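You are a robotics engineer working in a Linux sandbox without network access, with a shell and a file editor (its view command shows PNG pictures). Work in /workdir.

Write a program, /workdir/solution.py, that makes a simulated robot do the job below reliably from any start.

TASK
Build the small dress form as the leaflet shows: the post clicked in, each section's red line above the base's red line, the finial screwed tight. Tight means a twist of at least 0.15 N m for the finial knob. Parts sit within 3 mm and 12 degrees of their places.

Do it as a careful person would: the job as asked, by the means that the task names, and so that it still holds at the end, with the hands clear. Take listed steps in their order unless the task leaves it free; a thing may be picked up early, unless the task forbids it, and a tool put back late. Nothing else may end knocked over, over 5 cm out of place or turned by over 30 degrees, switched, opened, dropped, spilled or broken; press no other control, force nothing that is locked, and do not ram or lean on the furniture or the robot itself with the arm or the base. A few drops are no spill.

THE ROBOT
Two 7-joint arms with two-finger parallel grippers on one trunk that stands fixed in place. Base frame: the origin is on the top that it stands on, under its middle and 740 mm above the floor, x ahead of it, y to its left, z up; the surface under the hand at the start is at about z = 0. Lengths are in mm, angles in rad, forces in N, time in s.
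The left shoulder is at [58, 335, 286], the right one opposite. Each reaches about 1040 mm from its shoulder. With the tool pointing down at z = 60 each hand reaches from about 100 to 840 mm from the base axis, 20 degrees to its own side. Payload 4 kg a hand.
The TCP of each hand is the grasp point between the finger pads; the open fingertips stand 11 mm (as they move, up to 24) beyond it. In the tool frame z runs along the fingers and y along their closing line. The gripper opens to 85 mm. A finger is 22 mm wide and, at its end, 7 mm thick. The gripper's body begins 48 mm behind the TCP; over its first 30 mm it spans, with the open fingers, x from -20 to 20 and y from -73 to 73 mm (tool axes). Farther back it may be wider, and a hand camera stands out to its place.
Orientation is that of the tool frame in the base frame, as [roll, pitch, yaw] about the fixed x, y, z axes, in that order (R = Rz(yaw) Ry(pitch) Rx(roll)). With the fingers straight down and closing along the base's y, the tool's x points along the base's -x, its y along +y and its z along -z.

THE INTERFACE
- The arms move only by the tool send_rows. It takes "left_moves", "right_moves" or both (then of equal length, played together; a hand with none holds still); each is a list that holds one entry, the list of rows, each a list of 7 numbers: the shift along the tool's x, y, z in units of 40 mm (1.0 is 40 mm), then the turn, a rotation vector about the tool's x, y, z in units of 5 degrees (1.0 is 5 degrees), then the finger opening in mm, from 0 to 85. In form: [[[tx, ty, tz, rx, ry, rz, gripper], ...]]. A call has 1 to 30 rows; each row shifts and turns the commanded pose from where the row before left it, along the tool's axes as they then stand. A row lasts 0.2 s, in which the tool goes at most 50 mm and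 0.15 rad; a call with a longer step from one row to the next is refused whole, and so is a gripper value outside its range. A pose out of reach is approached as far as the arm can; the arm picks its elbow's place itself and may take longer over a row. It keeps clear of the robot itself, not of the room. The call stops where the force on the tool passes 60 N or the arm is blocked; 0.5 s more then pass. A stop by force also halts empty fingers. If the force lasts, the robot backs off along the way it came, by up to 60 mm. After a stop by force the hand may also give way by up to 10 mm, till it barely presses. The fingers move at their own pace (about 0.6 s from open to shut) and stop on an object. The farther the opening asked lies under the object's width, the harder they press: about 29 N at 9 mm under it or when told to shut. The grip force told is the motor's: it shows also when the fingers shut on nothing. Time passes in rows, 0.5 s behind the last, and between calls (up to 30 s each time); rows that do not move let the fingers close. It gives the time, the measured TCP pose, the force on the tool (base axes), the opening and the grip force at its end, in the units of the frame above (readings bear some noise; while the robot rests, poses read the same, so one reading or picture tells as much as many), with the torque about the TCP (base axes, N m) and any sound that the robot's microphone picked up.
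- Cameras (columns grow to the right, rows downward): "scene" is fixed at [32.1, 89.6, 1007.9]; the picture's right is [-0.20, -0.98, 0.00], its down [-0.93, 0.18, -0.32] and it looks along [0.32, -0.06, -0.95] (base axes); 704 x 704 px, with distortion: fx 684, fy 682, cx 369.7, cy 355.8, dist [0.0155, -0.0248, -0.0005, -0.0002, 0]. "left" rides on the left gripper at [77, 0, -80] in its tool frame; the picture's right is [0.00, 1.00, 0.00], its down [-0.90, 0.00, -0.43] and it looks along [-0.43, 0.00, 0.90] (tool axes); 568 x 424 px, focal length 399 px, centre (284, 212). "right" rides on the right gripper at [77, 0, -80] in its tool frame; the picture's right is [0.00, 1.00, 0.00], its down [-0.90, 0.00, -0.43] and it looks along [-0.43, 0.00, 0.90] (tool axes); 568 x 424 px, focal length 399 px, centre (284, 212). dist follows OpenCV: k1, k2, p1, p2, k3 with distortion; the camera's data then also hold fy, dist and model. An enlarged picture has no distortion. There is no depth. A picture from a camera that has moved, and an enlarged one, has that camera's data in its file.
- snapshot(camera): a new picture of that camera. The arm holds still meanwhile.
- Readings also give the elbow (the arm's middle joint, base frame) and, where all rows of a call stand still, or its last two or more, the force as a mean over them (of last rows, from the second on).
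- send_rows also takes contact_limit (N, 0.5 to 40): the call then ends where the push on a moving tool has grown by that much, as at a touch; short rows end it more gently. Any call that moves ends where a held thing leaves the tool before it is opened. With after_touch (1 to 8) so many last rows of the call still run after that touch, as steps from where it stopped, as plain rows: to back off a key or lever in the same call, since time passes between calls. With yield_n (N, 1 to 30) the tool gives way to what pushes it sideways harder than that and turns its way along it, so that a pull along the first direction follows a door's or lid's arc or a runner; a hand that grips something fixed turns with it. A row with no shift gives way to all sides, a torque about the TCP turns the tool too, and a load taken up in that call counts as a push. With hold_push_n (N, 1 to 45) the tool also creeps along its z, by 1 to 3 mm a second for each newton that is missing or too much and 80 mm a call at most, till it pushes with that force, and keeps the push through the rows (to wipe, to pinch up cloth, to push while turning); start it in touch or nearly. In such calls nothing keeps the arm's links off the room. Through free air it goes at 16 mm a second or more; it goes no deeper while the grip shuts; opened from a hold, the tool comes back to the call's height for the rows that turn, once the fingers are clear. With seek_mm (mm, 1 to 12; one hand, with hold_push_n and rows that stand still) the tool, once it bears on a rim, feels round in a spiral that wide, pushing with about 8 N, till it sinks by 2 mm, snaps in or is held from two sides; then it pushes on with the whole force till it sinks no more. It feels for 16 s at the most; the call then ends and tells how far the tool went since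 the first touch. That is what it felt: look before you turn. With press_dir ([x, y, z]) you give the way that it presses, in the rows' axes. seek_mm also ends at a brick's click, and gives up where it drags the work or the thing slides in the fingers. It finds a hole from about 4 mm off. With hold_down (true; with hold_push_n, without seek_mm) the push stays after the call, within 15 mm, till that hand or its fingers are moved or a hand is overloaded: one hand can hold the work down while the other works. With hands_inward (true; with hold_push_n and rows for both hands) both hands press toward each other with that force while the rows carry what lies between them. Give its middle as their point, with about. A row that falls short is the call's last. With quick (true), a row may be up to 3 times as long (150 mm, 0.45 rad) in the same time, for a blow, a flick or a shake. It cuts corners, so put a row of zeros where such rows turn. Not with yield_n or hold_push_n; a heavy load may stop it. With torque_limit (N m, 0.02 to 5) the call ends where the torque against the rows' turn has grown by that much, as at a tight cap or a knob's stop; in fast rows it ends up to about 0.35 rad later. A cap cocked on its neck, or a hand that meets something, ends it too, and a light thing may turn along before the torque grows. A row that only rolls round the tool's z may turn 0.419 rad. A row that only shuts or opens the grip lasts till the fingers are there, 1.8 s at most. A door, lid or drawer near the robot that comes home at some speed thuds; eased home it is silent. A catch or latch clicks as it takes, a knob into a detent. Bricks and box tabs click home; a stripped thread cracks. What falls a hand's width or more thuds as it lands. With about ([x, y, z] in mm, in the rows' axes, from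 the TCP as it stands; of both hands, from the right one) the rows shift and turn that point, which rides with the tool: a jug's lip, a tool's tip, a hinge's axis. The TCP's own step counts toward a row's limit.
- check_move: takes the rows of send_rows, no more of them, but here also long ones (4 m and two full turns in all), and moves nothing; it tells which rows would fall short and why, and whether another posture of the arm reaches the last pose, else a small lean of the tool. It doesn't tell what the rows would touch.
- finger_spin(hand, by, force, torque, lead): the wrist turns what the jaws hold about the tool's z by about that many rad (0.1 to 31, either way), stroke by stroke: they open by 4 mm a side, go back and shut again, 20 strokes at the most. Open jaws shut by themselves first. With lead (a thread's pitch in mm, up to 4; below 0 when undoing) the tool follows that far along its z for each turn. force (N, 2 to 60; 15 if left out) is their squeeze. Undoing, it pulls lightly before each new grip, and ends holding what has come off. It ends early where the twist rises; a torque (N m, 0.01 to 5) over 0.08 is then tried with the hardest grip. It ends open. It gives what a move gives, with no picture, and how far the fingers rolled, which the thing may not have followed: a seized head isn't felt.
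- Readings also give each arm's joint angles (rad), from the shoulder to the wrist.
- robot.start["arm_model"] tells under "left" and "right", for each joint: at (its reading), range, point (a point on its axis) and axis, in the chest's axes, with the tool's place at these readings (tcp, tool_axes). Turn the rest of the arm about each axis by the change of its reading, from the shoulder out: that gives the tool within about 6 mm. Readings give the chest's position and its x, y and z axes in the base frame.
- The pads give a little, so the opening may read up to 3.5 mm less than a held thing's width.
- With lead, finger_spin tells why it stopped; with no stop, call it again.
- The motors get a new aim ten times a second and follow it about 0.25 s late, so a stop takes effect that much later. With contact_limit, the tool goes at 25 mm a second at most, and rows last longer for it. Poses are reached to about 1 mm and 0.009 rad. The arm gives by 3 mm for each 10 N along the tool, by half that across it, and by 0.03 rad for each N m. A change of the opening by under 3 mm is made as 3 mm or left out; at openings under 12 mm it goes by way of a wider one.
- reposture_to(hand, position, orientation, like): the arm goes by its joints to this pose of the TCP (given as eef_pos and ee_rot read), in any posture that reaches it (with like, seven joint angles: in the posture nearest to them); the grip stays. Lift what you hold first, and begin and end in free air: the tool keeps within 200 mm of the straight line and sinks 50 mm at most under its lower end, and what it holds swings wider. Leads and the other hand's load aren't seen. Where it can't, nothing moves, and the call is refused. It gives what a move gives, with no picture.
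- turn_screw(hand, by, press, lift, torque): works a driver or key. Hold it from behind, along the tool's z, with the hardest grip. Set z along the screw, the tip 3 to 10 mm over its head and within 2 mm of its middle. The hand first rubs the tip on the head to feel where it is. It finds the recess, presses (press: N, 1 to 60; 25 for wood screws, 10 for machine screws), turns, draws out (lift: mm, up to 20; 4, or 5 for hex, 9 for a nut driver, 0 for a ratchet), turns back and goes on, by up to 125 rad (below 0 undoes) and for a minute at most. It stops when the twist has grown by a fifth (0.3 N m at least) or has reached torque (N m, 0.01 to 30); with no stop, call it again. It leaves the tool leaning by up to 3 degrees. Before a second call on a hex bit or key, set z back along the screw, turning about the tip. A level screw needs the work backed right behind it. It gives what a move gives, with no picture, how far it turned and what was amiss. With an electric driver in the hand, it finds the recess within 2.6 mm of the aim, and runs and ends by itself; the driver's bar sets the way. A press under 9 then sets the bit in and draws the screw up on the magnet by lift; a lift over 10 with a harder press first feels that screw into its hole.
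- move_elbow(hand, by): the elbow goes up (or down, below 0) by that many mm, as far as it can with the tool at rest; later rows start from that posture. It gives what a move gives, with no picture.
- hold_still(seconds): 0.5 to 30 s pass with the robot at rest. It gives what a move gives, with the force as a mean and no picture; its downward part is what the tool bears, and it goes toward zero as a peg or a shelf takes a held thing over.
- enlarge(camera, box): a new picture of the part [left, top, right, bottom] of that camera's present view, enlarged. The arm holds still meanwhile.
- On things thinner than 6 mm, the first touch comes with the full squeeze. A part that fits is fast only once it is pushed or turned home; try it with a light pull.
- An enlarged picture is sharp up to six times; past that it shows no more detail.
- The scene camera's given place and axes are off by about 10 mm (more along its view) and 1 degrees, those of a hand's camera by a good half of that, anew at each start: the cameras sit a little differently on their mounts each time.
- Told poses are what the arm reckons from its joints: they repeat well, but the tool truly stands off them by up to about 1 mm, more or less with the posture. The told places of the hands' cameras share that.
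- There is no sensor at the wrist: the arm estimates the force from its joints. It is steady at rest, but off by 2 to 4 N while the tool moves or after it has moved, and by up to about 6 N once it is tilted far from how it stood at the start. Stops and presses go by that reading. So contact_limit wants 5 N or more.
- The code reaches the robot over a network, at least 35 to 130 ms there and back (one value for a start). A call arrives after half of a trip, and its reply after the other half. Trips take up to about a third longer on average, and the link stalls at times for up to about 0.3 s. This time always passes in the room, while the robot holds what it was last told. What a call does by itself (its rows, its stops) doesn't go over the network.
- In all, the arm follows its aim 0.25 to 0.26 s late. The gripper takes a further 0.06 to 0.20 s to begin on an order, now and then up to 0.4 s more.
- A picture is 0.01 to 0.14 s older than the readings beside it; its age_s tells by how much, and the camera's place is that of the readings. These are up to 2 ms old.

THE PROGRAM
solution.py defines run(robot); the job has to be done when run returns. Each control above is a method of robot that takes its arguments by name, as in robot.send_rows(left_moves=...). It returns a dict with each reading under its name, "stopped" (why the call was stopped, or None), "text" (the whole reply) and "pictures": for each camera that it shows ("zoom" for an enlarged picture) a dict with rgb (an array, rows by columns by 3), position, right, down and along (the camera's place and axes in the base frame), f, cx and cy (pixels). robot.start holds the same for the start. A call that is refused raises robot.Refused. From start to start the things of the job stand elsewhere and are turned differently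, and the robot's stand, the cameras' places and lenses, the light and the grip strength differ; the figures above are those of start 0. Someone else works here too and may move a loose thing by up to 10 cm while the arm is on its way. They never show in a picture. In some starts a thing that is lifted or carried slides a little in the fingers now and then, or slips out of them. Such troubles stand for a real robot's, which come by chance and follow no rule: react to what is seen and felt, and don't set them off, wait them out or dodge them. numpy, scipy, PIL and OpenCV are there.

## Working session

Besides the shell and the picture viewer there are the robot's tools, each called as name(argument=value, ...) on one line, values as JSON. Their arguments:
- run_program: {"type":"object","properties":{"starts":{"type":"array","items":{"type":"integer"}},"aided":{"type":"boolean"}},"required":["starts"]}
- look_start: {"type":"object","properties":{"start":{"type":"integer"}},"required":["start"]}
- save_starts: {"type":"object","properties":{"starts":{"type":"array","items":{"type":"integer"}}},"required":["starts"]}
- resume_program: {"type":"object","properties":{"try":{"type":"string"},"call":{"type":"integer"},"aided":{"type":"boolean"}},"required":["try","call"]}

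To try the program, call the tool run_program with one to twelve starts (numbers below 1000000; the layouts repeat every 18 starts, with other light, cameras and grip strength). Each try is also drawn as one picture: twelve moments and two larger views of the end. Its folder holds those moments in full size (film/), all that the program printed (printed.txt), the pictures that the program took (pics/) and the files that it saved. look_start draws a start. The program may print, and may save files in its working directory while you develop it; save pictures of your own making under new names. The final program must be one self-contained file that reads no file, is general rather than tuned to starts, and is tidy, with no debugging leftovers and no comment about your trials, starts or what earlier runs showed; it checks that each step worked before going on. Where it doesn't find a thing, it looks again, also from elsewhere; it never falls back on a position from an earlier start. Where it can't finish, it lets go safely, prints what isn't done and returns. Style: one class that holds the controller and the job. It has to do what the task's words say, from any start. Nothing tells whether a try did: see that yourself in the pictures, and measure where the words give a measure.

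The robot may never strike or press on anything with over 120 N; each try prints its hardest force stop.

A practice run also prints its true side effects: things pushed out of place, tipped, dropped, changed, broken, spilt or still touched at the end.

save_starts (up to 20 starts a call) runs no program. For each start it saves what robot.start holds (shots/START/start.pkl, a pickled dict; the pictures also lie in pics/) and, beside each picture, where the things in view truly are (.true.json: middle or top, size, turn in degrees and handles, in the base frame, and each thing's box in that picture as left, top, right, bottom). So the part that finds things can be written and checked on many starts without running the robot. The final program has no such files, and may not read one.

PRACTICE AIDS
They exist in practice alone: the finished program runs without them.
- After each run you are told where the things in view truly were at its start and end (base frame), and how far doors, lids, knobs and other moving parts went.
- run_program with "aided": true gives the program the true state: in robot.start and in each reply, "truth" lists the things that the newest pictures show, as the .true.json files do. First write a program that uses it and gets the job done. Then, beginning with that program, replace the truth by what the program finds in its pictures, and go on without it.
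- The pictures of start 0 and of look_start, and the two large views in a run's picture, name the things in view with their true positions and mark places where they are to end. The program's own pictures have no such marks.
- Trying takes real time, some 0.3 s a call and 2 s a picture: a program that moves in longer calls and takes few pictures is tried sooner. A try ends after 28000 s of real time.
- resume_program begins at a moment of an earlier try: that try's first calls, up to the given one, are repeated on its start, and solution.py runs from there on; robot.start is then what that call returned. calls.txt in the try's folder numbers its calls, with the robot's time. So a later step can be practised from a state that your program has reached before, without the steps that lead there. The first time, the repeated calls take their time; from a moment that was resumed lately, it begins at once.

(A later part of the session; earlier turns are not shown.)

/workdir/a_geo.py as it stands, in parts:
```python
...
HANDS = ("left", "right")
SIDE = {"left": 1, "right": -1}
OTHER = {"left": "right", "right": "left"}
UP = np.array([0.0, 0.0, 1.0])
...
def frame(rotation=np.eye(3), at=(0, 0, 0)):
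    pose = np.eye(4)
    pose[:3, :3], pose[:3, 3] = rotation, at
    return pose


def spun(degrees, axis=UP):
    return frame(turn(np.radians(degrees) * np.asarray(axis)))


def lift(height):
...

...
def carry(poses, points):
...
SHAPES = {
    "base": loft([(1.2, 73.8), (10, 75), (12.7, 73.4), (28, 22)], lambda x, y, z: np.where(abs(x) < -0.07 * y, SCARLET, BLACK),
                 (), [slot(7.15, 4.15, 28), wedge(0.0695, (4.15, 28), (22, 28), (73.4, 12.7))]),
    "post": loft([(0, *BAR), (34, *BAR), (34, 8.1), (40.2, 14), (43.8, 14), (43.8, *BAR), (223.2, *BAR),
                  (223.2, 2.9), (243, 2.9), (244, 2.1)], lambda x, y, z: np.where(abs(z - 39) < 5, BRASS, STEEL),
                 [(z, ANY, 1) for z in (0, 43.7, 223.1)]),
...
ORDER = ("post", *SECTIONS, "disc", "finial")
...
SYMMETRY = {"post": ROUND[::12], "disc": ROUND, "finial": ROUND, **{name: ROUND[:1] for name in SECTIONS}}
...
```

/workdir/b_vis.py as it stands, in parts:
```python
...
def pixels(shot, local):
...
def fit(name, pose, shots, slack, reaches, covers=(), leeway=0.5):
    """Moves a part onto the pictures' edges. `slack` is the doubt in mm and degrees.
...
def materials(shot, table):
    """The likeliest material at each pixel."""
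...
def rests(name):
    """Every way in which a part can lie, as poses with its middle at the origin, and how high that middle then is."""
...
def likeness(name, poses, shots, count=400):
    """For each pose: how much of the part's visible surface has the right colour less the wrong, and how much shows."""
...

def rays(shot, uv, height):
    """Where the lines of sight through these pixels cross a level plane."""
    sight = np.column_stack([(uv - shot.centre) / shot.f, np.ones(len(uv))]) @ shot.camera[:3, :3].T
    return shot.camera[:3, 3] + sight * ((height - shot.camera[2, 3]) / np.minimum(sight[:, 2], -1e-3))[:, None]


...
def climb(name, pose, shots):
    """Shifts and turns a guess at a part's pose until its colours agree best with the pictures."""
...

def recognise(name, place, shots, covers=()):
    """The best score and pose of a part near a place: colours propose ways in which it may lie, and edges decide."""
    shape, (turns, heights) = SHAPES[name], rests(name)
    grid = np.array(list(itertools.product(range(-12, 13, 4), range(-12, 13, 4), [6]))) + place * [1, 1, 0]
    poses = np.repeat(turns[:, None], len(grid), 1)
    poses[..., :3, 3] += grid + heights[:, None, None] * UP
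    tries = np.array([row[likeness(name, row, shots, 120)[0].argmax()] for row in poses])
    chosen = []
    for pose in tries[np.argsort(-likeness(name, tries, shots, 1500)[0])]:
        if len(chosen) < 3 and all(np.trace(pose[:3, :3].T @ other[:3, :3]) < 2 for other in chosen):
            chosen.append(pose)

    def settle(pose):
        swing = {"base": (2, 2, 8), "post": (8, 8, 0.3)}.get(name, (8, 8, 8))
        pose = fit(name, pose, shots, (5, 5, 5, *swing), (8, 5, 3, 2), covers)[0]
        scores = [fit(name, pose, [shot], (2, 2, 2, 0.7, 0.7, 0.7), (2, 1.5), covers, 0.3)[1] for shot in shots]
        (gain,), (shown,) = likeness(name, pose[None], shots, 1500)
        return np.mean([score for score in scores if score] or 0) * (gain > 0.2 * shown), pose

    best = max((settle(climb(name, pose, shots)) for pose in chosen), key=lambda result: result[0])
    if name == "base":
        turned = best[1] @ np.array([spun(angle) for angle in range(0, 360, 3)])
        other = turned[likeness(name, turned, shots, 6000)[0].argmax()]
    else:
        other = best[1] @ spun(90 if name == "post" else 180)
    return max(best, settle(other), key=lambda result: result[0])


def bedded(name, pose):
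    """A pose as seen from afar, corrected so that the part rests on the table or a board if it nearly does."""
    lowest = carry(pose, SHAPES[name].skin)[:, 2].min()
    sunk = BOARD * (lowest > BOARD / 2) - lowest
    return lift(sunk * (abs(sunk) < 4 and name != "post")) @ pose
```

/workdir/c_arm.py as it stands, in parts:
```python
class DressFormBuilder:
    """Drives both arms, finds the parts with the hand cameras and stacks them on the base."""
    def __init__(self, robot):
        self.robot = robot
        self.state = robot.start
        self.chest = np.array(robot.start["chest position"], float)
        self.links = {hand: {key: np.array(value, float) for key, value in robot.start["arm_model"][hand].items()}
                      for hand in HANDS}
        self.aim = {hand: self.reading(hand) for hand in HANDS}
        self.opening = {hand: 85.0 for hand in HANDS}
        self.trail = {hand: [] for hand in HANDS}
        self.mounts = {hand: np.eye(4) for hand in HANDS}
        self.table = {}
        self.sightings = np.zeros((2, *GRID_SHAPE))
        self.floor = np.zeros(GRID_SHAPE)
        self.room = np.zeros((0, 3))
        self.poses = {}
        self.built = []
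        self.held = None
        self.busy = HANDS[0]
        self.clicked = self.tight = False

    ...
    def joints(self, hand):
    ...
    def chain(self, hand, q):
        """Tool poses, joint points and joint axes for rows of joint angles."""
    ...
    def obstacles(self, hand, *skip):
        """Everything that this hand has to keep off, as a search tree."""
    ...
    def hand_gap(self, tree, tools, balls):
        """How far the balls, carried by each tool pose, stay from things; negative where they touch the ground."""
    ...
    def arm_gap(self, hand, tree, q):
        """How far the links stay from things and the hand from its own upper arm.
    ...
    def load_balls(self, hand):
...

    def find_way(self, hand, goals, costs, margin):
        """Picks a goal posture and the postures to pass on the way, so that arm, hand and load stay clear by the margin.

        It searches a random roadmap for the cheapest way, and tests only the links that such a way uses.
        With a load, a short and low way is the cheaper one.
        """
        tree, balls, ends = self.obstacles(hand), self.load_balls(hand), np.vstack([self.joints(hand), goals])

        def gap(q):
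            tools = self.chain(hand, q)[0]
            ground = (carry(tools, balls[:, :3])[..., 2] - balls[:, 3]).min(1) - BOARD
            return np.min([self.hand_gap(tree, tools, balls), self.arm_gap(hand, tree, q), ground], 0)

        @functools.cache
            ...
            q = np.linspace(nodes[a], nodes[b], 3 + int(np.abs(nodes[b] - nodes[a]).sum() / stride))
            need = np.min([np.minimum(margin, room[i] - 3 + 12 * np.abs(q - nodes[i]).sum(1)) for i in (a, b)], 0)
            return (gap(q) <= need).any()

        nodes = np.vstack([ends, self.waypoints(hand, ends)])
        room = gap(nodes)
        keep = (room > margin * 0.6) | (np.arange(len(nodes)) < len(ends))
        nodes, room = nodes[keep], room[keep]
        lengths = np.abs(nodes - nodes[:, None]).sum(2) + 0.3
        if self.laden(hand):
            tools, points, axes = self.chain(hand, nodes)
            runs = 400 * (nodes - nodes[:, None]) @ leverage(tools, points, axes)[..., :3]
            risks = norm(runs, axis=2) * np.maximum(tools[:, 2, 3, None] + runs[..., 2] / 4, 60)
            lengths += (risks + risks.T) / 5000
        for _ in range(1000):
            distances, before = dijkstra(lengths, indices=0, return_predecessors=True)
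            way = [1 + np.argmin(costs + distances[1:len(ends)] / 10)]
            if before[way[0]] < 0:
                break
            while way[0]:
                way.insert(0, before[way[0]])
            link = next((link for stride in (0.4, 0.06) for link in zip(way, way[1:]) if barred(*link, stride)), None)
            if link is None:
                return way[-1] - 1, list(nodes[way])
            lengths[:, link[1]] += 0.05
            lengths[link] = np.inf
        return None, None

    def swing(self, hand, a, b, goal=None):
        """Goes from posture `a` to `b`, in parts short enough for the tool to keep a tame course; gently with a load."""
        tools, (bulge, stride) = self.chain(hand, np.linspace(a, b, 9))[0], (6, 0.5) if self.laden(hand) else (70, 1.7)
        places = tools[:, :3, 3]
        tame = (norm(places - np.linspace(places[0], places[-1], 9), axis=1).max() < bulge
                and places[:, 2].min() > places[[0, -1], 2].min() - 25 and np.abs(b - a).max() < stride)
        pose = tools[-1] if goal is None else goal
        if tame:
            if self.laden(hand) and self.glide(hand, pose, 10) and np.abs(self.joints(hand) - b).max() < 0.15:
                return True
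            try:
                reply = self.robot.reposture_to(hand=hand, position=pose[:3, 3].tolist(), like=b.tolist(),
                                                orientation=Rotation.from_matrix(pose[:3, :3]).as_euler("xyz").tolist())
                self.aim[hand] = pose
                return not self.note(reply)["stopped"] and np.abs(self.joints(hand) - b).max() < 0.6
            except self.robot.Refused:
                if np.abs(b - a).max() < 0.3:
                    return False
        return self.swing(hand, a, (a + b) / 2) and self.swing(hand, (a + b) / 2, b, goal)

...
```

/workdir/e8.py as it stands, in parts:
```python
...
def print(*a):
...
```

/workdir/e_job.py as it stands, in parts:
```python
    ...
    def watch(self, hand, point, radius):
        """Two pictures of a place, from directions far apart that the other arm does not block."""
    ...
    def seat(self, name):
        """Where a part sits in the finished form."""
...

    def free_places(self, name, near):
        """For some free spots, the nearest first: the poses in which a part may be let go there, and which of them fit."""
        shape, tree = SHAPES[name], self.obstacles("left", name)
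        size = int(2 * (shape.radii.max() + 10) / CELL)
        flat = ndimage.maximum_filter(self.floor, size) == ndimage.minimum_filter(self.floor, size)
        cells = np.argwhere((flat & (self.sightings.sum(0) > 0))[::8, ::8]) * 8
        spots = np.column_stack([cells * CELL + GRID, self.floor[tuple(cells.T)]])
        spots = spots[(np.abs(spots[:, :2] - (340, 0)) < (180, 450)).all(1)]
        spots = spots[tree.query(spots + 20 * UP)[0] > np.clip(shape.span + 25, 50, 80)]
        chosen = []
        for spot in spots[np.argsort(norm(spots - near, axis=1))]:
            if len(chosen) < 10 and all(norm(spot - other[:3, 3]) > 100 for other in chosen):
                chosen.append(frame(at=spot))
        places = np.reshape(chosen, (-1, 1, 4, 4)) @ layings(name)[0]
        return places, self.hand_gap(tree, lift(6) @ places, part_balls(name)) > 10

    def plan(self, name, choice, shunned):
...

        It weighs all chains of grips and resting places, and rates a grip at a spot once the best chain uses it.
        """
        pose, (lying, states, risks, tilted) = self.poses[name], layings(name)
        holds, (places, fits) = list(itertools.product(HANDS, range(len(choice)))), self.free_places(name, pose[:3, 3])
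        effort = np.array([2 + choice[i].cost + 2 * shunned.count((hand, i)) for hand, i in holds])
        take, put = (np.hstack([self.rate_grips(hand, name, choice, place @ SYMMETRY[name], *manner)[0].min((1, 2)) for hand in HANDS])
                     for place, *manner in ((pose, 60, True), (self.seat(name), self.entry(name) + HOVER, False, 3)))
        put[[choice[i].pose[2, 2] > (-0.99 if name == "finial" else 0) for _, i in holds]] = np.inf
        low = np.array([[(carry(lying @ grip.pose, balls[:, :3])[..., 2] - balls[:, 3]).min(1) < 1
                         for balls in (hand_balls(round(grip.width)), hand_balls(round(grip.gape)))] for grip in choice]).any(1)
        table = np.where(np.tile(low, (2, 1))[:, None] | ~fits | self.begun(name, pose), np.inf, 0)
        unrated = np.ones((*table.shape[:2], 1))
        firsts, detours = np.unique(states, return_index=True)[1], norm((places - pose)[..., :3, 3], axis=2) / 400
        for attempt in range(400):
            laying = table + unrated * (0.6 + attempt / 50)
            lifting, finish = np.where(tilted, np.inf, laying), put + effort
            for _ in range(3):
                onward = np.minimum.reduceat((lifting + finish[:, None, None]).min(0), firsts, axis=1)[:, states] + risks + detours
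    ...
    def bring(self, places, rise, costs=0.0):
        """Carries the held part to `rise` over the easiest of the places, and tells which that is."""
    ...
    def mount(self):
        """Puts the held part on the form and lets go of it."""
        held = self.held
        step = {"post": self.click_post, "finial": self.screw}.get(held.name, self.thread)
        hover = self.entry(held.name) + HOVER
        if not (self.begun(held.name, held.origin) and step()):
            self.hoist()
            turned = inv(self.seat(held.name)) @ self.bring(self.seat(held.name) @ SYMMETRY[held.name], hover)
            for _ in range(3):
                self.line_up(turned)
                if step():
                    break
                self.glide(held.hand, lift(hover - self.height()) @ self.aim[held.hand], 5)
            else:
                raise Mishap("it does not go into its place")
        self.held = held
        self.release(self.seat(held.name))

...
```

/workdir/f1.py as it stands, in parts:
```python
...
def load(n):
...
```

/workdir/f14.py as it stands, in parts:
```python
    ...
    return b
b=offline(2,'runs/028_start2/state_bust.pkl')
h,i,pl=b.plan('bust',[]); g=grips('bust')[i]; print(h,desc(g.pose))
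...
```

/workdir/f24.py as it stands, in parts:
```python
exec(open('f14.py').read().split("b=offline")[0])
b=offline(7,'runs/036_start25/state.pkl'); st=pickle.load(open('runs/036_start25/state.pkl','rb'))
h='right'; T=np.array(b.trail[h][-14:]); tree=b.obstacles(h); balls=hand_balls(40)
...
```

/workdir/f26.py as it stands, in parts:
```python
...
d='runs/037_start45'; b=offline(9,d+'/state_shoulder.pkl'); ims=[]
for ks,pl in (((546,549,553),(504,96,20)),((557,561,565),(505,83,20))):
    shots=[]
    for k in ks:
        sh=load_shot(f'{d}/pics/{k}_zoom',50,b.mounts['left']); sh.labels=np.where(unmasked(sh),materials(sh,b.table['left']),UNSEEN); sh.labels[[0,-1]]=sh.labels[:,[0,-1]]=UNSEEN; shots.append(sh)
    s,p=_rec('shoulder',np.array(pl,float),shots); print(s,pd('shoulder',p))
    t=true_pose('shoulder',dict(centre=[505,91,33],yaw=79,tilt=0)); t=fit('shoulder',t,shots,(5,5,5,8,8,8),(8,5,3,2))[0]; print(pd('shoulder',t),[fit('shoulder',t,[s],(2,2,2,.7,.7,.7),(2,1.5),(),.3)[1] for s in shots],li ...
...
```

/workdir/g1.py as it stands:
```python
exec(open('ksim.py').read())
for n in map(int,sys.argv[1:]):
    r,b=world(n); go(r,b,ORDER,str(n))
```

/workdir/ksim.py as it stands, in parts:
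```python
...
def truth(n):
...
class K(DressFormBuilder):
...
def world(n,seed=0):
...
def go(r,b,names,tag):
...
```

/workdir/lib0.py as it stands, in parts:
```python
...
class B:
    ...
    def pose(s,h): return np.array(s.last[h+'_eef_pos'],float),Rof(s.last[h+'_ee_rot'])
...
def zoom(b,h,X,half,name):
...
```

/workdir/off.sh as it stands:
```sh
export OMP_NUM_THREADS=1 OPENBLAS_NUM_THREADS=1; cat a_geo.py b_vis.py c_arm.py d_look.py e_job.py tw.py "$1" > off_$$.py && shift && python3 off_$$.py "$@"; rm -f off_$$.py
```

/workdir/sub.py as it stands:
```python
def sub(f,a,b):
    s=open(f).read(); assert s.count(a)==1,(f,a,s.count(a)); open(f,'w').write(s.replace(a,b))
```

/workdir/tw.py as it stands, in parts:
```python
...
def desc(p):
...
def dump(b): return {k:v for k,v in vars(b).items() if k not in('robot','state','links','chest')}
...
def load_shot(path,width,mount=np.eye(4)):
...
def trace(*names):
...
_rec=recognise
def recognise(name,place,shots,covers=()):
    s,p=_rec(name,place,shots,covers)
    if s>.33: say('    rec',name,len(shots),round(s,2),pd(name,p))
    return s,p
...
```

```bash
cd /workdir && cat > g7.py <<'E'
exec(open('ksim.py').read())
_w=K.find_way; N=[0]
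def fw(s,h,g,c,*a):
    r=_w(s,h,g,c,*a)
    if r[0] is None:
        pickle.dump((dump(s),s.state,h,g,c,a),open(f'v/nw_{sys.argv[1]}_{N[0]}.pkl','wb')); N[0]+=1
    return r
K.find_way=fw
n=int(sys.argv[1]); r,b=world(n); go(r,b,ORDER[:4],str(n))
E
(timeout 560 sh off.sh g7.py 7 > v/o1.txt 2>&1 & timeout 560 sh off.sh g7.py 3 > v/o2.txt 2>&1; wait); cat v/o1.txt v/o2.txt; ls v/nw_*
```

```text
7 ok legs 8 calls 337 path 293 short 0 cpu 206 ['waist: there is no view of it', 'bust: there is no view of it']
3 ok legs 6 calls 230 path 208 short 0 cpu 83 []
v/nw_3_0.pkl
v/nw_7_0.pkl
v/nw_7_1.pkl
v/nw_7_2.pkl
v/nw_7_3.pkl
v/nw_7_4.pkl
v/nw_7_5.pkl
v/nw_7_6.pkl
v/nw_7_7.pkl
v/nw_7_8.pkl
v/nw_7_9.pkl
```

```bash
cd /workdir && cat > f28.py <<'E'
import sys
class Fake:
    def __init__(s,n): s.start=pickle.load(open(f'shots/{n}/start.pkl','rb'))
def restore(f):
    d,st,h,g,c,a=pickle.load(open(f,'rb')); b=DressFormBuilder(Fake(int(f.split('_')[1])%18)); vars(b).update(d); b.state=st; return b,h,g,c,a
if __name__=='__main__' and len(sys.argv)>1:
  for f in sys.argv[1:]:
    b,h,g,c,a=restore(f); o=OTHER[h]
    print(f,h,desc(b.aim[h]),b.joints(h),'| other',desc(b.aim[o]),b.joints(o),b.chain(o,b.joints(o)[None])[1][0,[3,5]].round().tolist())
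    tree=b.obstacles(h); balls=b.load_balls(h)
    q=np.vstack([b.joints(h),g[:9]]); T=b.chain(h,q)[0]
    for i in range(len(q)):
        line=np.linspace(q[0],q[i],40); t=b.chain(h,line)[0]
        print('   ',desc(T[i]),q[i],'hand',b.hand_gap(tree,T[i:i+1],balls).round(),'arm',b.arm_gap(h,tree,q[i:i+1]).round(),'c',np.round(c[i-1],1),'| direct',b.hand_gap(tree,t,balls).min().round(),b.arm_gap(h,tree,line).min().round())
E
sh off.sh f28.py v/nw_7_0.pkl v/nw_7_3.pkl v/nw_7_7.pkl v/nw_3_0.pkl
```

```text
v/nw_7_0.pkl right y90 L45 [ 347. -207.   96.] [-0.4   0.64 -0.1   2.33  2.07 -0.8  -0.25] | other y-120 L-0 [250. 470. 430.] [-2.22  0.44 -2.19  1.6   0.36  1.79  2.15] [[-56.0, 458.0, 670.0], [250.0, 470.0, 739.0]]
    y90 L45 [ 347. -207.   96.] [-0.4   0.64 -0.1   2.33  2.07 -0.8  -0.25] hand [43.] arm [161.] c 3.5 | direct 43.0 161.0
    y173 L-44 [310.   9. 137.] [ 1.36  0.57 -0.16  2.12  1.19  0.95  0.55] hand [16.] arm [210.] c 0.3 | direct -40.0 -35.0
    y173 L-44 [310.   9. 137.] [ 1.19  0.61 -0.39  2.11  1.25  1.07  0.5 ] hand [16.] arm [205.] c 0.3 | direct -40.0 -26.0
    y173 L-44 [310.   9. 137.] [1.51 0.56 0.05 2.12 1.12 0.85 0.61] hand [16.] arm [214.] c 0.3 | direct -41.0 -44.0
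    y173 L-44 [310.   9. 137.] [1.66 0.57 0.26 2.13 1.05 0.75 0.68] hand [16.] arm [201.] c 0.4 | direct -44.0 -45.0
    y173 L-44 [310.   9. 137.] [ 1.59  0.56  0.16  2.13 -2.06 -0.79 -2.5 ] hand [16.] arm [207.] c 0.5 | direct -11.0 155.0
    y173 L-44 [310.   9. 137.] [ 1.41  0.57 -0.08  2.12 -1.97 -0.91 -2.57] hand [16.] arm [211.] c 0.5 | direct -4.0 160.0
    y173 L-44 [310.   9. 137.] [ 1.81  0.59  0.47  2.13 -2.2  -0.65 -2.36] hand [16.] arm [191.] c 0.6 | direct -11.0 136.0
    y173 L-44 [310.   9. 137.] [1.9  0.62 0.6  2.14 0.85 0.59 0.87] hand [16.] arm [52.] c 0.8 | direct -52.0 -20.0
    y-7 L-44 [328.   7. 137.] [ 0.6   0.89  0.04  1.34  2.66 -1.57  2.62] hand [16.] arm [49.] c 2.2 | direct 12.0 26.0
v/nw_7_3.pkl right y-120 L-40 [ 179. -235.  441.] [-0.12 -0.7   0.27  2.03 -0.51  1.64 -1.83] | other y-97 L-41 [318.   8. 303.] [1.4  0.71 0.51 1.14 0.16 1.89 0.8 ] [[114.0, 58.0, 602.0], [293.0, -192.0, 538.0]]
    y-120 L-40 [ 179. -235.  441.] [-0.12 -0.7   0.27  2.03 -0.51  1.64 -1.83] hand [44.] arm [62.] c 12.8 | direct 44.0 62.0
    y-20 L91 [122.  80. 333.] [ 2.44  1.08  0.9   1.43  0.62  1.71 -2.07] hand [21.] arm [35.] c 8.1 | direct -52.0 -57.0
    y-20 L91 [ 28. 114. 378.] [ 2.54  1.26  1.27  1.05  0.4   1.9  -1.66] hand [13.] arm [187.] c 8.5 | direct -52.0 -57.0
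    y-20 L91 [ 28. 114. 378.] [ 2.5   1.2   1.11  1.05  0.51  1.94 -1.76] hand [13.] arm [182.] c 8.6 | direct -53.0 -58.0
    y30 L49 [ 436. -265.  410.] [-0.92  0.48 -0.59  1.63 -0.81  1.65  0.72] hand [44.] arm [204.] c 10.1 | direct -9.0 62.0
    y30 L49 [ 436. -265.  410.] [-1.08  0.57 -0.88  1.62 -0.7   1.54  0.61] hand [44.] arm [213.] c 10.1 | direct -15.0 62.0
    y30 L49 [ 386. -178.  364.] [-0.31  0.31  0.09  1.99 -1.02  1.63  1.02] hand [12.] arm [168.] c 10.3 | direct -10.0 62.0
    y30 L49 [ 386. -178.  364.] [-0.56  0.32 -0.23  1.98 -0.98  1.55  0.97] hand [12.] arm [175.] c 10.3 | direct -10.0 62.0
    y30 L49 [ 436. -265.  410.] [-0.84  0.46 -0.47  1.63  2.3  -1.69 -2.39] hand [44.] arm [200.] c 10.4 | direct -5.0 -17.0
    y30 L49 [ 386. -178.  364.] [-0.99  0.43 -0.81  1.96 -0.86  1.35  0.82] hand [12.] arm [190.] c 10.4 | direct -12.0 62.0
v/nw_7_7.pkl right y-120 L-40 [ 179. -235.  441.] [-0.12 -0.7   0.27  2.03 -0.51  1.64 -1.83] | other y-98 L-40 [315.   1. 302.] [1.42 0.73 0.55 1.12 0.13 1.89 0.83] [[109.0, 51.0, 597.0], [291.0, -198.0, 538.0]]
    y-120 L-40 [ 179. -235.  441.] [-0.12 -0.7   0.27  2.03 -0.51  1.64 -1.83] hand [44.] arm [62.] c 12.9 | direct 44.0 62.0
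    y-20 L91 [122.  80. 332.] [ 2.44  1.08  0.9   1.43  0.62  1.71 -2.07] hand [16.] arm [35.] c 7.5 | direct -53.0 -58.0
    y-20 L91 [ 28. 114. 377.] [ 2.54  1.26  1.27  1.05  0.4   1.9  -1.66] hand [10.] arm [187.] c 8.4 | direct -53.0 -59.0
    y-20 L91 [ 28. 114. 377.] [ 2.5   1.2   1.11  1.05  0.51  1.94 -1.76] hand [10.] arm [182.] c 8.5 | direct -51.0 -58.0
    y30 L49 [ 386. -178.  363.] [-0.31  0.31  0.09  1.99 -1.02  1.63  1.02] hand [12.] arm [168.] c 11.5 | direct -12.0 62.0
    y30 L49 [ 386. -178.  363.] [-0.56  0.32 -0.23  1.98 -0.98  1.55  0.97] hand [12.] arm [175.] c 11.5 | direct -14.0 62.0
    y30 L49 [ 436. -265.  409.] [-0.92  0.48 -0.59  1.63 -0.81  1.65  0.72] hand [44.] arm [203.] c 11.6 | direct -13.0 62.0
    y30 L49 [ 386. -178.  363.] [-0.99  0.43 -0.81  1.96 -0.86  1.35  0.82] hand [12.] arm [190.] c 11.6 | direct -14.0 62.0
    y30 L49 [ 436. -265.  409.] [-1.08  0.57 -0.88  1.62 -0.7   1.54  0.61] hand [44.] arm [213.] c 11.6 | direct -14.0 62.0
    y30 L49 [ 386. -178.  363.] [-1.09  0.5  -0.99  1.96 -0.8   1.27  0.75] hand [12.] arm [196.] c 11.6 | direct -13.0 62.0
v/nw_3_0.pkl left y0 L0 [250. 470. 430.] [-0.23 -0.2   0.3   1.63  0.06  1.7   0.54] | other y77 L-44 [223. -87. 136.] [ 1.04  0.76 -0.13  1.65  0.19  1.5   0.1 ] [[210.0, -83.0, 592.0], [276.0, 119.0, 360.0]]
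    y-0 L-0 [250. 470. 430.] [-0.23 -0.2   0.3   1.63  0.06  1.7   0.54] hand [44.] arm [147.] c 9.0 | direct 44.0 147.0
    y-160 L-25 [  87. -144.  216.] [ 1.68  0.62 -0.12  1.39  0.44  1.4   0.87] hand [14.] arm [39.] c 8.6 | direct -54.0 -58.0
    y140 L-25 [111.  -3. 216.] [ 0.76  0.14 -1.09  2.23  0.76  0.8   1.48] hand [28.] arm [51.] c 8.6 | direct -49.0 -10.0
    y140 L-25 [111.  -3. 216.] [-0.37 -0.14 -1.95  2.23  0.37  0.61  1.96] hand [28.] arm [51.] c 8.6 | direct -46.0 16.0
    y-160 L-25 [  87. -144.  216.] [ 1.55  0.65 -0.35  1.38  0.56  1.45  0.77] hand [14.] arm [56.] c 8.6 | direct -50.0 -55.0
    y140 L-25 [111.  -3. 216.] [ 1.42  0.06 -0.35  2.24  0.63  0.73  1.61] hand [28.] arm [51.] c 8.6 | direct -49.0 3.0
    y140 L-25 [111.  -3. 216.] [ 0.93  0.11 -0.89  2.23 -2.43 -0.77 -1.61] hand [28.] arm [50.] c 8.9 | direct -54.0 -48.0
    y140 L-25 [111.  -3. 216.] [ 0.7   0.17 -1.17  2.23 -2.35 -0.82 -1.7 ] hand [28.] arm [50.] c 8.9 | direct -52.0 -45.0
    y140 L-25 [111.  -3. 216.] [-0.6  -0.1  -2.22  2.24 -2.67 -0.63 -1.28] hand [28.] arm [50.] c 8.9 | direct -55.0 7.0
    y50 L49 [-27.  68. 188.] [ 2.43  0.79 -0.31  1.95  0.74  1.65  1.88] hand [15.] arm [54.] c 8.9 | direct -53.0 -59.0
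```

```bash
cd /workdir && cat > f29.py <<'E'
import sys,time,glob,inspect,textwrap,re
exec(open('f28.py').read().split("if __name__")[0])
src=open('c_arm.py').read(); src=textwrap.dedent(src[src.index('    def find_way('):src.index('    def swing(')])
def variant(lengths,inc):
    s=src.replace('np.abs(nodes - nodes[:, None]).sum(2) + 0.3',lengths).replace('lengths[:, link[1]] += 0.05',inc); d=dict(globals()); exec(s,d); return d['find_way']
D='np.abs(nodes - nodes[:, None]).sum(2)'
V={'lin.3':(D+' + 0.3','lengths[:, link[1]] += 0.3'),'sq.3':(D+'**2/3 + 1','lengths[:, link[1]] += 0.3'),
   'lin.nb':(D+' + 0.3','lengths += 0.4*np.exp(-np.abs(nodes-nodes[link[1]]).sum(1)**2)'),
   'sq.nb':(D+'**2/4 + 1','lengths += 0.4*np.exp(-np.abs(nodes-nodes[link[1]]).sum(1)**2)'),
   'sq.pair':(D+'**2/4 + 1','lengths += 2*np.outer(*np.exp(-np.abs(nodes-nodes[list(link),None]).sum(2)**2/[[16],[2]]))'),
   'lin.pair':(D+' + 0.3','lengths += 2*np.outer(*np.exp(-np.abs(nodes-nodes[list(link),None]).sum(2)**2/[[16],[2]]))')}
for k in sys.argv[1:]:
    f=variant(*V[k]); out=[]
    for fn in ('7_0','7_1','7_2','7_3','7_4','7_6','7_7','7_8','3_0'):
        b,h,g,c,a=restore(f'v/nw_{fn}.pkl'); t0=time.process_time(); i,w=f(b,h,g,c,*a)
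        out.append(f"{fn}:{'-' if w is None else f'{c[i]-c.min():.1f}/{np.abs(np.diff(w,axis=0)).sum():.0f}/{len(w)}'}@{time.process_time()-t0:.1f}")
    print(k,*out,flush=True)
E
(sh off.sh f29.py lin.3 sq.3 lin.nb > v/o1.txt 2>&1 & sh off.sh f29.py sq.nb sq.pair lin.pair > v/o2.txt 2>&1; wait); cat v/o1.txt v/o2.txt
```

```text
lin.3 7_0:0.2/12/5@12.1 7_1:0.2/12/5@11.8 7_2:2.0/6/3@1.5 7_3:2.0/6/3@1.7 7_4:2.0/6/3@1.7 7_6:-@5.9 7_7:-@7.6 7_8:-@8.4 3_0:-@9.8
sq.3 7_0:1.9/7/4@9.4 7_1:1.9/7/4@10.0 7_2:2.0/7/5@1.2 7_3:2.0/6/4@1.4 7_4:2.0/6/4@1.1 7_6:0.9/13/4@2.8 7_7:3.9/6/4@4.0 7_8:3.9/6/3@3.5 3_0:0.0/8/4@4.1
lin.nb 7_0:0.2/12/5@4.8 7_1:0.2/12/5@4.9 7_2:2.0/6/3@1.0 7_3:2.0/6/3@1.2 7_4:2.0/6/3@1.2 7_6:4.1/8/3@2.4 7_7:4.0/7/3@3.5 7_8:4.1/8/3@3.8 3_0:0.0/8/3@6.3
sq.nb 7_0:1.9/8/4@5.9 7_1:1.9/8/4@5.9 7_2:2.0/6/4@0.9 7_3:2.0/6/4@1.0 7_4:2.0/6/4@1.1 7_6:4.0/6/3@2.1 7_7:4.0/7/4@2.5 7_8:3.9/6/3@2.3 3_0:0.0/8/4@5.1
sq.pair 7_0:0.4/12/5@2.3 7_1:0.4/12/5@2.1 7_2:2.0/6/4@0.5 7_3:2.0/7/4@0.5 7_4:2.0/6/3@0.6 7_6:0.9/13/4@0.6 7_7:3.9/7/3@1.6 7_8:4.0/7/3@1.6 3_0:0.0/8/4@0.3
lin.pair 7_0:0.0/12/4@2.7 7_1:0.0/12/4@4.1 7_2:2.0/7/3@3.3 7_3:2.0/7/3@2.8 7_4:2.0/8/3@2.2 7_6:0.9/14/4@1.5 7_7:3.9/7/3@7.7 7_8:3.9/7/3@7.6 3_0:0.0/8/3@0.5
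```

```bash
cd /workdir && cat > p2.py <<'E'
from sub import sub
sub('c_arm.py','''        lengths = np.abs(nodes - nodes[:, None]).sum(2) + 0.3
''','''        apart = np.abs(nodes - nodes[:, None]).sum(2) ** 2
        lengths = 1 + apart / 4
''')
sub('c_arm.py','''            lengths[:, link[1]] += 0.05
''','''            lengths += 2 * np.outer(np.exp(-apart[link[0]] / 16), np.exp(-apart[link[1]] / 2))
''')
sub('c_arm.py','''        It searches a random roadmap for the cheapest way, and tests only the links that such a way uses.
        With a load, a short and low way is the cheaper one.
''','''        It searches a random roadmap for the cheapest way and tests only the links that such a way uses; a barred link
        makes those like it dearer. With a load, a short and low way is the cheaper one.
''')
sub('e_job.py','''        put[[choice[i].pose[2, 2] > (-0.99 if name == "finial" else 0) for _, i in holds]] = np.inf
''','''        put[[choice[i].pose[2, 2] > (-0.99 if name == "finial" else 0) for _, i in holds]] = np.inf
        put += [self.crossing(hand, self.seat(name) @ SYMMETRY[name] @ choice[i].pose).min() for hand, i in holds]
''')
sub('e_job.py','''    def free_places(self, name, near):''','''    def crossing(self, hand, tools):
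        """What it costs that the wrist stands on the other arm's side, from where that arm has to watch."""
        return 8 * np.maximum(SIDE[hand] * tools[:, 1, 2] - 0.2, 0)

    def free_places(self, name, near):''')
sub('e_job.py','''            turned = inv(self.seat(held.name)) @ self.bring(self.seat(held.name) @ SYMMETRY[held.name], hover)
''','''            seats = self.seat(held.name) @ SYMMETRY[held.name]
            turned = inv(seats[0]) @ self.bring(seats, hover, self.crossing(held.hand, seats @ inv(held.pose)))
''')
E
python3 p2.py && (timeout 1500 sh off.sh g1.py 7 3 8 5 13 17 > v/o1.txt 2>&1 &) ; cat > f30.py <<'E'
import glob,json,sys,re
exec(open('ksim.py').read().split('class Ref')[0])
def num(f): return int(f.split('/')[-1].split('_')[0])
out={}
for d in sorted(glob.glob('runs/03[367]_start*')):
    n=int(d.split('start')[1]); st=pickle.load(open(d+'/state_post.pkl','rb')); T=truth(n%18)['form post']; c=np.array(T['centre'],float)
    print(n,(carry(st['poses']['post'],122*UP)-c).round(),[l.split()[3] for l in open(d+'/trace.txt') if 'rec post' in l][:2],[l.split()[5] for l in open(d+'/trace.txt') if 'approach post' in l][:2],end=' | ')
E
sh off.sh f30.py
```

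```text
10 [-0.  1. -1.] ['0.59'] [] | 11 [-1. -1. 11.] ['0.44'] [] | 2 [ 1.  2. -0.] ['0.6'] [] | 4 [ 1. -1. -1.] ['0.53'] [] | 6 [ 1. -1.  3.] ['0.48'] [] | 7 [-0.  0. -0.] ['0.49'] [] | 8 [-0. -0. -0.] ['0.52', '0.57'] [] | 9 [ 1. -0. -7.] ['0.53'] [] | 18 [ 4.  2. -6.] ['0.46'] [] | 19 [ 0. -1.  0.] ['0.57'] [] | 21 [ 2.  1. -1.] ['0.51', '0.54'] [] | 23 [ 1.  0. -1.] ['0.48', '0.56'] [] | 25 [ 2.  1. -0.] ['0.46'] [] | 26 [-1. -1.  2.] ['0.55'] [] | 30 [-0. -2. -0.] ['0.53'] [] | 31 [-1. -1. -1.] ['0.46'] [] | 32 [-1.  1.  1.] ['0.52', '0.54'] [] | 33 [-0.  0.  1.] ['0.53'] [] | 34 [ 0. -0. -1.] ['0.58'] [] | 35 [-1. -1.  0.] ['0.51'] [] | 38 [ 0.  0. -1.] ['0.58'] ['0.74', '0.74'] | 39 [ 0. -1. -1.] ['0.56', '0.46'] ['0.73', '0.74'] | 40 [ 1.  2. -1.] ['0.56'] ['0.71', '0.71'] | 41 [ 1. -1. -2.] ['0.53'] ['0.80', '0.81'] | 42 [-0. -0.  3.] ['0.52'] ['0.77', '0.78'] | 43 [1. 1. 0.] ['0.48'] ['0.69', '0.70'] | 44 [ 1.  0. -1.] ['0.51', '0.49'] ['0.85', '0.83'] | 45 [-1.  0. -1.] ['0.58'] ['0.74', '0.72'] | 46 [-0. 19.  9.] ['0.33', '0.38'] ['0.45', '0.39'] | 47 [ 2. -0. -0.] ['0.46'] ['0.72', '0.75'] | 57 [ 1. -1. -1.] ['0.53', '0.44'] ['0.75', '0.76'] | 61 [-1.  0. -0.] ['0.52'] ['0.70', '0.69'] | 
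```

```bash
cd /workdir && cat > p3.py <<'E'
from sub import sub
s=open('b_vis.py').read()
a=s.index('def recognise('); b=s.index('def bedded(')
s=s[:a]+'''def proposals(name, place, shots, turns, count):
    """The poses near a place, turned in the ways given and unlike each other, whose colours agree best with the pictures."""
    grid = np.array(list(itertools.product(range(-12, 13, 4), range(-12, 13, 4), [6]))) + place * [1, 1, 0]
    poses = np.repeat(turns[:, None], len(grid), 1)
    poses[..., :3, 3] += grid - carry(turns, SHAPES[name].skin)[..., 2].min(1)[:, None, None] * UP
    tries = np.array([row[likeness(name, row, shots, 120)[0].argmax()] for row in poses])
    chosen = []
    for pose in tries[np.argsort(-likeness(name, tries, shots, 1500)[0])]:
        if len(chosen) < count and all(np.trace(pose[:3, :3].T @ other[:3, :3]) < 2 for other in chosen):
            chosen.append(pose)
    return [climb(name, pose, shots) for pose in chosen]


def rivals(name, pose, shots):
    """Poses that are easily taken for this one."""
    if name == "base":
        turned = pose @ np.array([spun(angle) for angle in range(0, 360, 3)])
        return [turned[likeness(name, turned, shots, 6000)[0].argmax()]]
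    if name == "post":
        return [lift(up) @ pose @ lift(along) for up in (-10, 0, 10) for along in (-20, -10, 0, 10, 20)]
    return [pose @ spun(180)]


def recognise(name, place, shots, covers=(), tumbled=False):
    """The best score and pose of a part near a place: colours propose ways in which it may lie, and edges decide.

    A part that has tumbled may lean on something, so that it can be turned any way.
    """
    def settle(pose):
        swing = {"base": (2, 2, 8), "post": (8, 8, 0.3)}.get(name, (8, 8, 8))
        pose = fit(name, pose, shots, (5, 5, 5, *swing), (8, 5, 3, 2), covers)[0]
        scores = [fit(name, pose, [shot], (2, 2, 2, 0.7, 0.7, 0.7), (2, 1.5), covers, 0.3)[1] for shot in shots]
        return np.mean([score for score in scores if score] or 0) * coloured(name, pose, shots), pose

    def better(best, poses):
        return max([best, *map(settle, poses)], key=lambda result: result[0])

    best = better((-1, None), proposals(name, place, shots, rests(name)[0], 3))
    if tumbled and best[0] < 0.5 and name not in ("base", "post"):
        turns = np.array([frame(rotation) for rotation in Rotation.random(900, 0).as_matrix()])
        best = better(best, proposals(name, place, shots, turns @ frame(at=-SHAPES[name].middle), 6))
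    best = better(best, rivals(name, best[1], shots))
    return better(best, [best[1] @ spun(90)] * (name == "post"))


'''+s[b:]
s=s.replace('''def rays(shot, uv, height):''','''def coloured(name, pose, shots):
    """Whether the pictures show a part's colours where it is taken to be."""
    (gain,), (shown,) = likeness(name, pose[None], shots, 1500)
    return gain > 0.2 * shown


def rays(shot, uv, height):''')
open('b_vis.py','w').write(s)
sub('tw.py','''def recognise(name,place,shots,covers=()):
    s,p=_rec(name,place,shots,covers)''','''def recognise(name,place,shots,*a):
    s,p=_rec(name,place,shots,*a)''')
E
python3 p3.py && sed -i "s/s,p=_rec('shoulder',np.array(pl,float),shots)/t0=time.time(); s,p=_rec('shoulder',np.array(pl,float),shots,(),True); print(time.time()-t0)/; s/for ks,pl in (((546,549,553),(504,96,20)),((557,561,565),(505,83,20))):/for ks,pl in (((546,549,553),(504,96,20)),((557,561,565),(505,83,20)),((568,572,576),(503,94,20)),((583,587,593),(503,102,20))):/" f26.py && sed -i '/t=true_pose/d' f26.py && sed -i "s/b.mounts\['left'\]/b.mounts['left' if k<580 else 'right']/; s/b.table\['left'\]/b.table['left' if k<580 else 'right']/" f26.py && sh off.sh f26.py; cat v/o1.txt
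```

```text
5.1531219482421875
0.5839050768976533 [504.9  91.5  34.1] tilt 64.6 yaw 79.6
4.232759714126587
0.5635933856309948 [505.   91.4  34.1] tilt 64.4 yaw 80.1
3.7605903148651123
0.5859500859712656 [505.5  91.5  33.2] tilt 62.3 yaw 79.5
4.649173021316528
0.6313515645832162 [503.8  91.3  33.1] tilt 62.8 yaw 79.7
```

```bash
cd /workdir && cat > f31.py <<'E'
import glob,json,sys,re
exec(open('f14.py').read().split("b=offline")[0])
def num(f): return int(f.split('/')[-1].split('_')[0])
for d in sorted(glob.glob('runs/03[67]_start*')):
    n=int(d.split('start')[1]); b=DressFormBuilder(Fake(n%18)); vars(b).update(pickle.load(open(d+'/state.pkl','rb'))); out=[]
    cams=[(f,json.load(open(f))) for f in sorted(glob.glob(d+'/pics/*zoom.json'),key=num)]
    for name in ('shoulder','disc','finial'):
        seat=b.seat(name); pt=carry(seat,UP*min(SHAPES[name].height/4,15)); rad=min(2.4*SHAPES[name].span,75); r=[]
        for f,j in cams:
            v=pt-j['position']; z=v@j['along']; u=j['cx']+j['f']*(v@j['right'])/z; w=j['cy']+j['f']*(v@j['down'])/z
            if abs(z-320)<6 and abs(212*z/j['f']/rad-1)<.04 and norm([u-284,w-212])<12:
                best=[]
                for h in HANDS:
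                    sh=load_shot(f[:-5],85,b.mounts[h]); uv=pixels(sh,carry(inv(sh.camera),pt)); best.append((norm(uv-(284,212)),h,sh))
                _,h,sh=min(best,key=lambda x:x[0]); sh.labels=materials(sh,b.table[h])
                p,s=_fit(name,seat,[sh],(4,4,4,10,10,6),(8,5,3,2,1.5,1,1),[(o,inv(seat)@b.seat(o)) for o in ORDER[:ORDER.index(name)]]) if 0 else fit(name,seat,[sh],(4,4,4,10,10,6),(8,5,3,2,1.5,1,1),[(o,inv(seat)@b.seat(o)) for o in ORDER[:ORDER.index(name)]])
                g,sn=likeness(name,p[None],[sh],1500); r.append(f'{s:.2f}:{g[0]/sn[0]:.2f}')
        out.append(name+' '+' '.join(r[:6]))
    print(n,' | '.join(out),flush=True)
E
sh off.sh f31.py; cat v/o1.txt
```

```text
18 shoulder  | disc  | finial 
19 shoulder  | disc  | finial 
21 shoulder  | disc  | finial 
23 shoulder 0.58:0.78 0.68:0.67 | disc 0.90:0.63 0.92:0.81 | finial 0.90:0.93 0.85:0.84
25 shoulder 0.56:0.77 0.56:0.77 0.56:0.76 0.56:0.75 0.56:0.77 0.56:0.75 | disc  | finial 
26 shoulder  | disc  | finial 
30 shoulder 0.63:0.77 0.66:0.54 | disc 0.35:-0.65 | finial 0.90:0.88
31 shoulder  | disc  | finial 
32 shoulder  | disc  | finial 0.92:0.95 0.91:0.81
33 shoulder 0.69:0.73 0.64:0.82 | disc 0.93:0.79 | finial 
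34 shoulder  | disc  | finial 
35 shoulder 0.61:0.78 0.65:0.65 | disc  | finial 
38 shoulder  | disc  | finial 
39 shoulder  | disc  | finial 
40 shoulder 0.77:0.76 0.65:0.79 | disc 0.92:0.80 | finial 
41 shoulder  | disc  | finial 
42 shoulder  | disc 0.25:-0.90 0.39:-0.83 | finial 
43 shoulder 0.09:-0.68 0.75:0.80 0.65:0.81 | disc  | finial 
44 shoulder  | disc  | finial 
45 shoulder 0.17:-0.55 0.14:-0.12 0.16:-0.03 0.12:-0.31 0.14:-0.01 0.12:-0.30 | disc  | finial 
46 shoulder  | disc  | finial 0.36:-0.31 0.37:-0.31 0.20:-0.47 0.26:-0.38 0.22:-0.12 0.24:-0.15
47 shoulder  | disc  | finial 
57 shoulder  | disc  | finial 
61 shoulder 0.67:0.81 0.61:0.78 | disc 0.95:0.82 0.96:0.86 | finial 0.91:0.90 0.90:0.85
```

```bash
cd /workdir && sed -i 's/if abs(z-320)<6 and abs(212\*z\/j\[.f.\]\/rad-1)<.04 and norm(\[u-284,w-212\])<12:/if abs(z-320)<12 and abs(212*z\/j["f"]\/rad-1)<.05 and min(norm(pixels(x,carry(inv(x.camera),pt))-(284,212)) for x in [SimpleNamespace(centre=np.array([j["cx"],j["cy"]]),f=j["f"],camera=frame(np.column_stack([j["right"],j["down"],j["along"]]),j["position"])@b.mounts[h]) for h in HANDS])<14:/; s/for name in (.shoulder.,.disc.,.finial.):/for name in ("post","hip","waist","bust","shoulder","disc","finial"):/; s/r.append(f.{s:.2f}:{g\[0\]\/sn\[0\]:.2f}.)/r.append((round(s,2),round(g[0]\/sn[0],2)))/; s/out.append(name+. .+. ..join(r\[:6\]))/ALL.setdefault(name,[]).extend(r)/; s/    print(n,. | ..join(out),flush=True)/    pass/; s/^def num/ALL={}\ndef num/' f31.py && cat >> f31.py <<'E'
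for k,v in ALL.items():
    v=np.array(v); good=v[v[:,0]>.5]; bad=v[v[:,0]<=.5]
    print(k,len(good),'lowest colour among good',good[np.argsort(good[:,1])[:5]].tolist(),'| highest among bad',len(bad),bad[np.argsort(-bad[:,1])[:4]].tolist())
E
sh off.sh f31.py; cat v/o1.txt
```

```text
post 44 lowest colour among good [[0.73, -0.71], [0.74, -0.69], [0.73, -0.67], [0.75, -0.65], [0.71, -0.64]] | highest among bad 34 [[0.21, 0.4], [0.22, 0.39], [0.07, 0.3], [0.07, 0.27]]
hip 44 lowest colour among good [[0.86, 0.59], [0.87, 0.59], [0.78, 0.63], [0.74, 0.65], [0.75, 0.67]] | highest among bad 12 [[0.16, -0.41], [0.16, -0.42], [0.16, -0.46], [0.1, -0.49]]
waist 48 lowest colour among good [[0.77, 0.34], [0.66, 0.56], [0.72, 0.61], [0.79, 0.61], [0.66, 0.62]] | highest among bad 38 [[0.07, 0.04], [0.22, 0.04], [0.13, 0.04], [0.07, 0.04]]
bust 44 lowest colour among good [[0.78, 0.53], [0.81, 0.6], [0.75, 0.6], [0.75, 0.62], [0.74, 0.63]] | highest among bad 0 []
shoulder 46 lowest colour among good [[0.68, 0.49], [0.66, 0.54], [0.67, 0.54], [0.71, 0.56], [0.7, 0.58]] | highest among bad 18 [[0.13, 0.04], [0.15, 0.03], [0.14, -0.01], [0.16, -0.03]]
disc 38 lowest colour among good [[0.59, -0.63], [0.9, 0.63], [0.89, 0.72], [0.95, 0.74], [0.93, 0.74]] | highest among bad 5 [[0.35, -0.65], [0.39, -0.83], [0.33, -0.86], [0.25, -0.9]]
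finial 34 lowest colour among good [[0.87, 0.79], [0.88, 0.79], [0.88, 0.81], [0.91, 0.81], [0.88, 0.82]] | highest among bad 58 [[0.31, -0.02], [0.28, -0.04], [0.3, -0.05], [0.18, -0.05]]
7 ok legs 11 calls 471 path 380 short 1 cpu 186 []
```

```bash
cd /workdir && cat mk.sh s.sh off.sh && wc -l a_geo.py b_vis.py c_arm.py d_look.py e_job.py tw.py e8.py && cat v/o1.txt | tail -20
```

```text
cat a_geo.py b_vis.py c_arm.py d_look.py e_job.py tw.py "$@" > solution.py
# summary of a batch: sh s.sh 030
for d in runs/$1_start*; do echo "== $d $(tail -1 $d/trace.txt)"; grep "PRINT\|heard: thud\|heard: pop\|left the tool\|out of reach\|passed its limit\|Error\|Unfinished:\|crack" $d/trace.txt | cut -c1-150; done
export OMP_NUM_THREADS=1 OPENBLAS_NUM_THREADS=1; cat a_geo.py b_vis.py c_arm.py d_look.py e_job.py tw.py "$1" > off_$$.py && shift && python3 off_$$.py "$@"; rm -f off_$$.py
  307 a_geo.py
  299 b_vis.py
  317 c_arm.py
  174 d_look.py
  451 e_job.py
  100 tw.py
   59 e8.py
 1707 total
7 ok legs 11 calls 471 path 380 short 1 cpu 186 []
3 ok legs 11 calls 503 path 392 short 0 cpu 218 []
```

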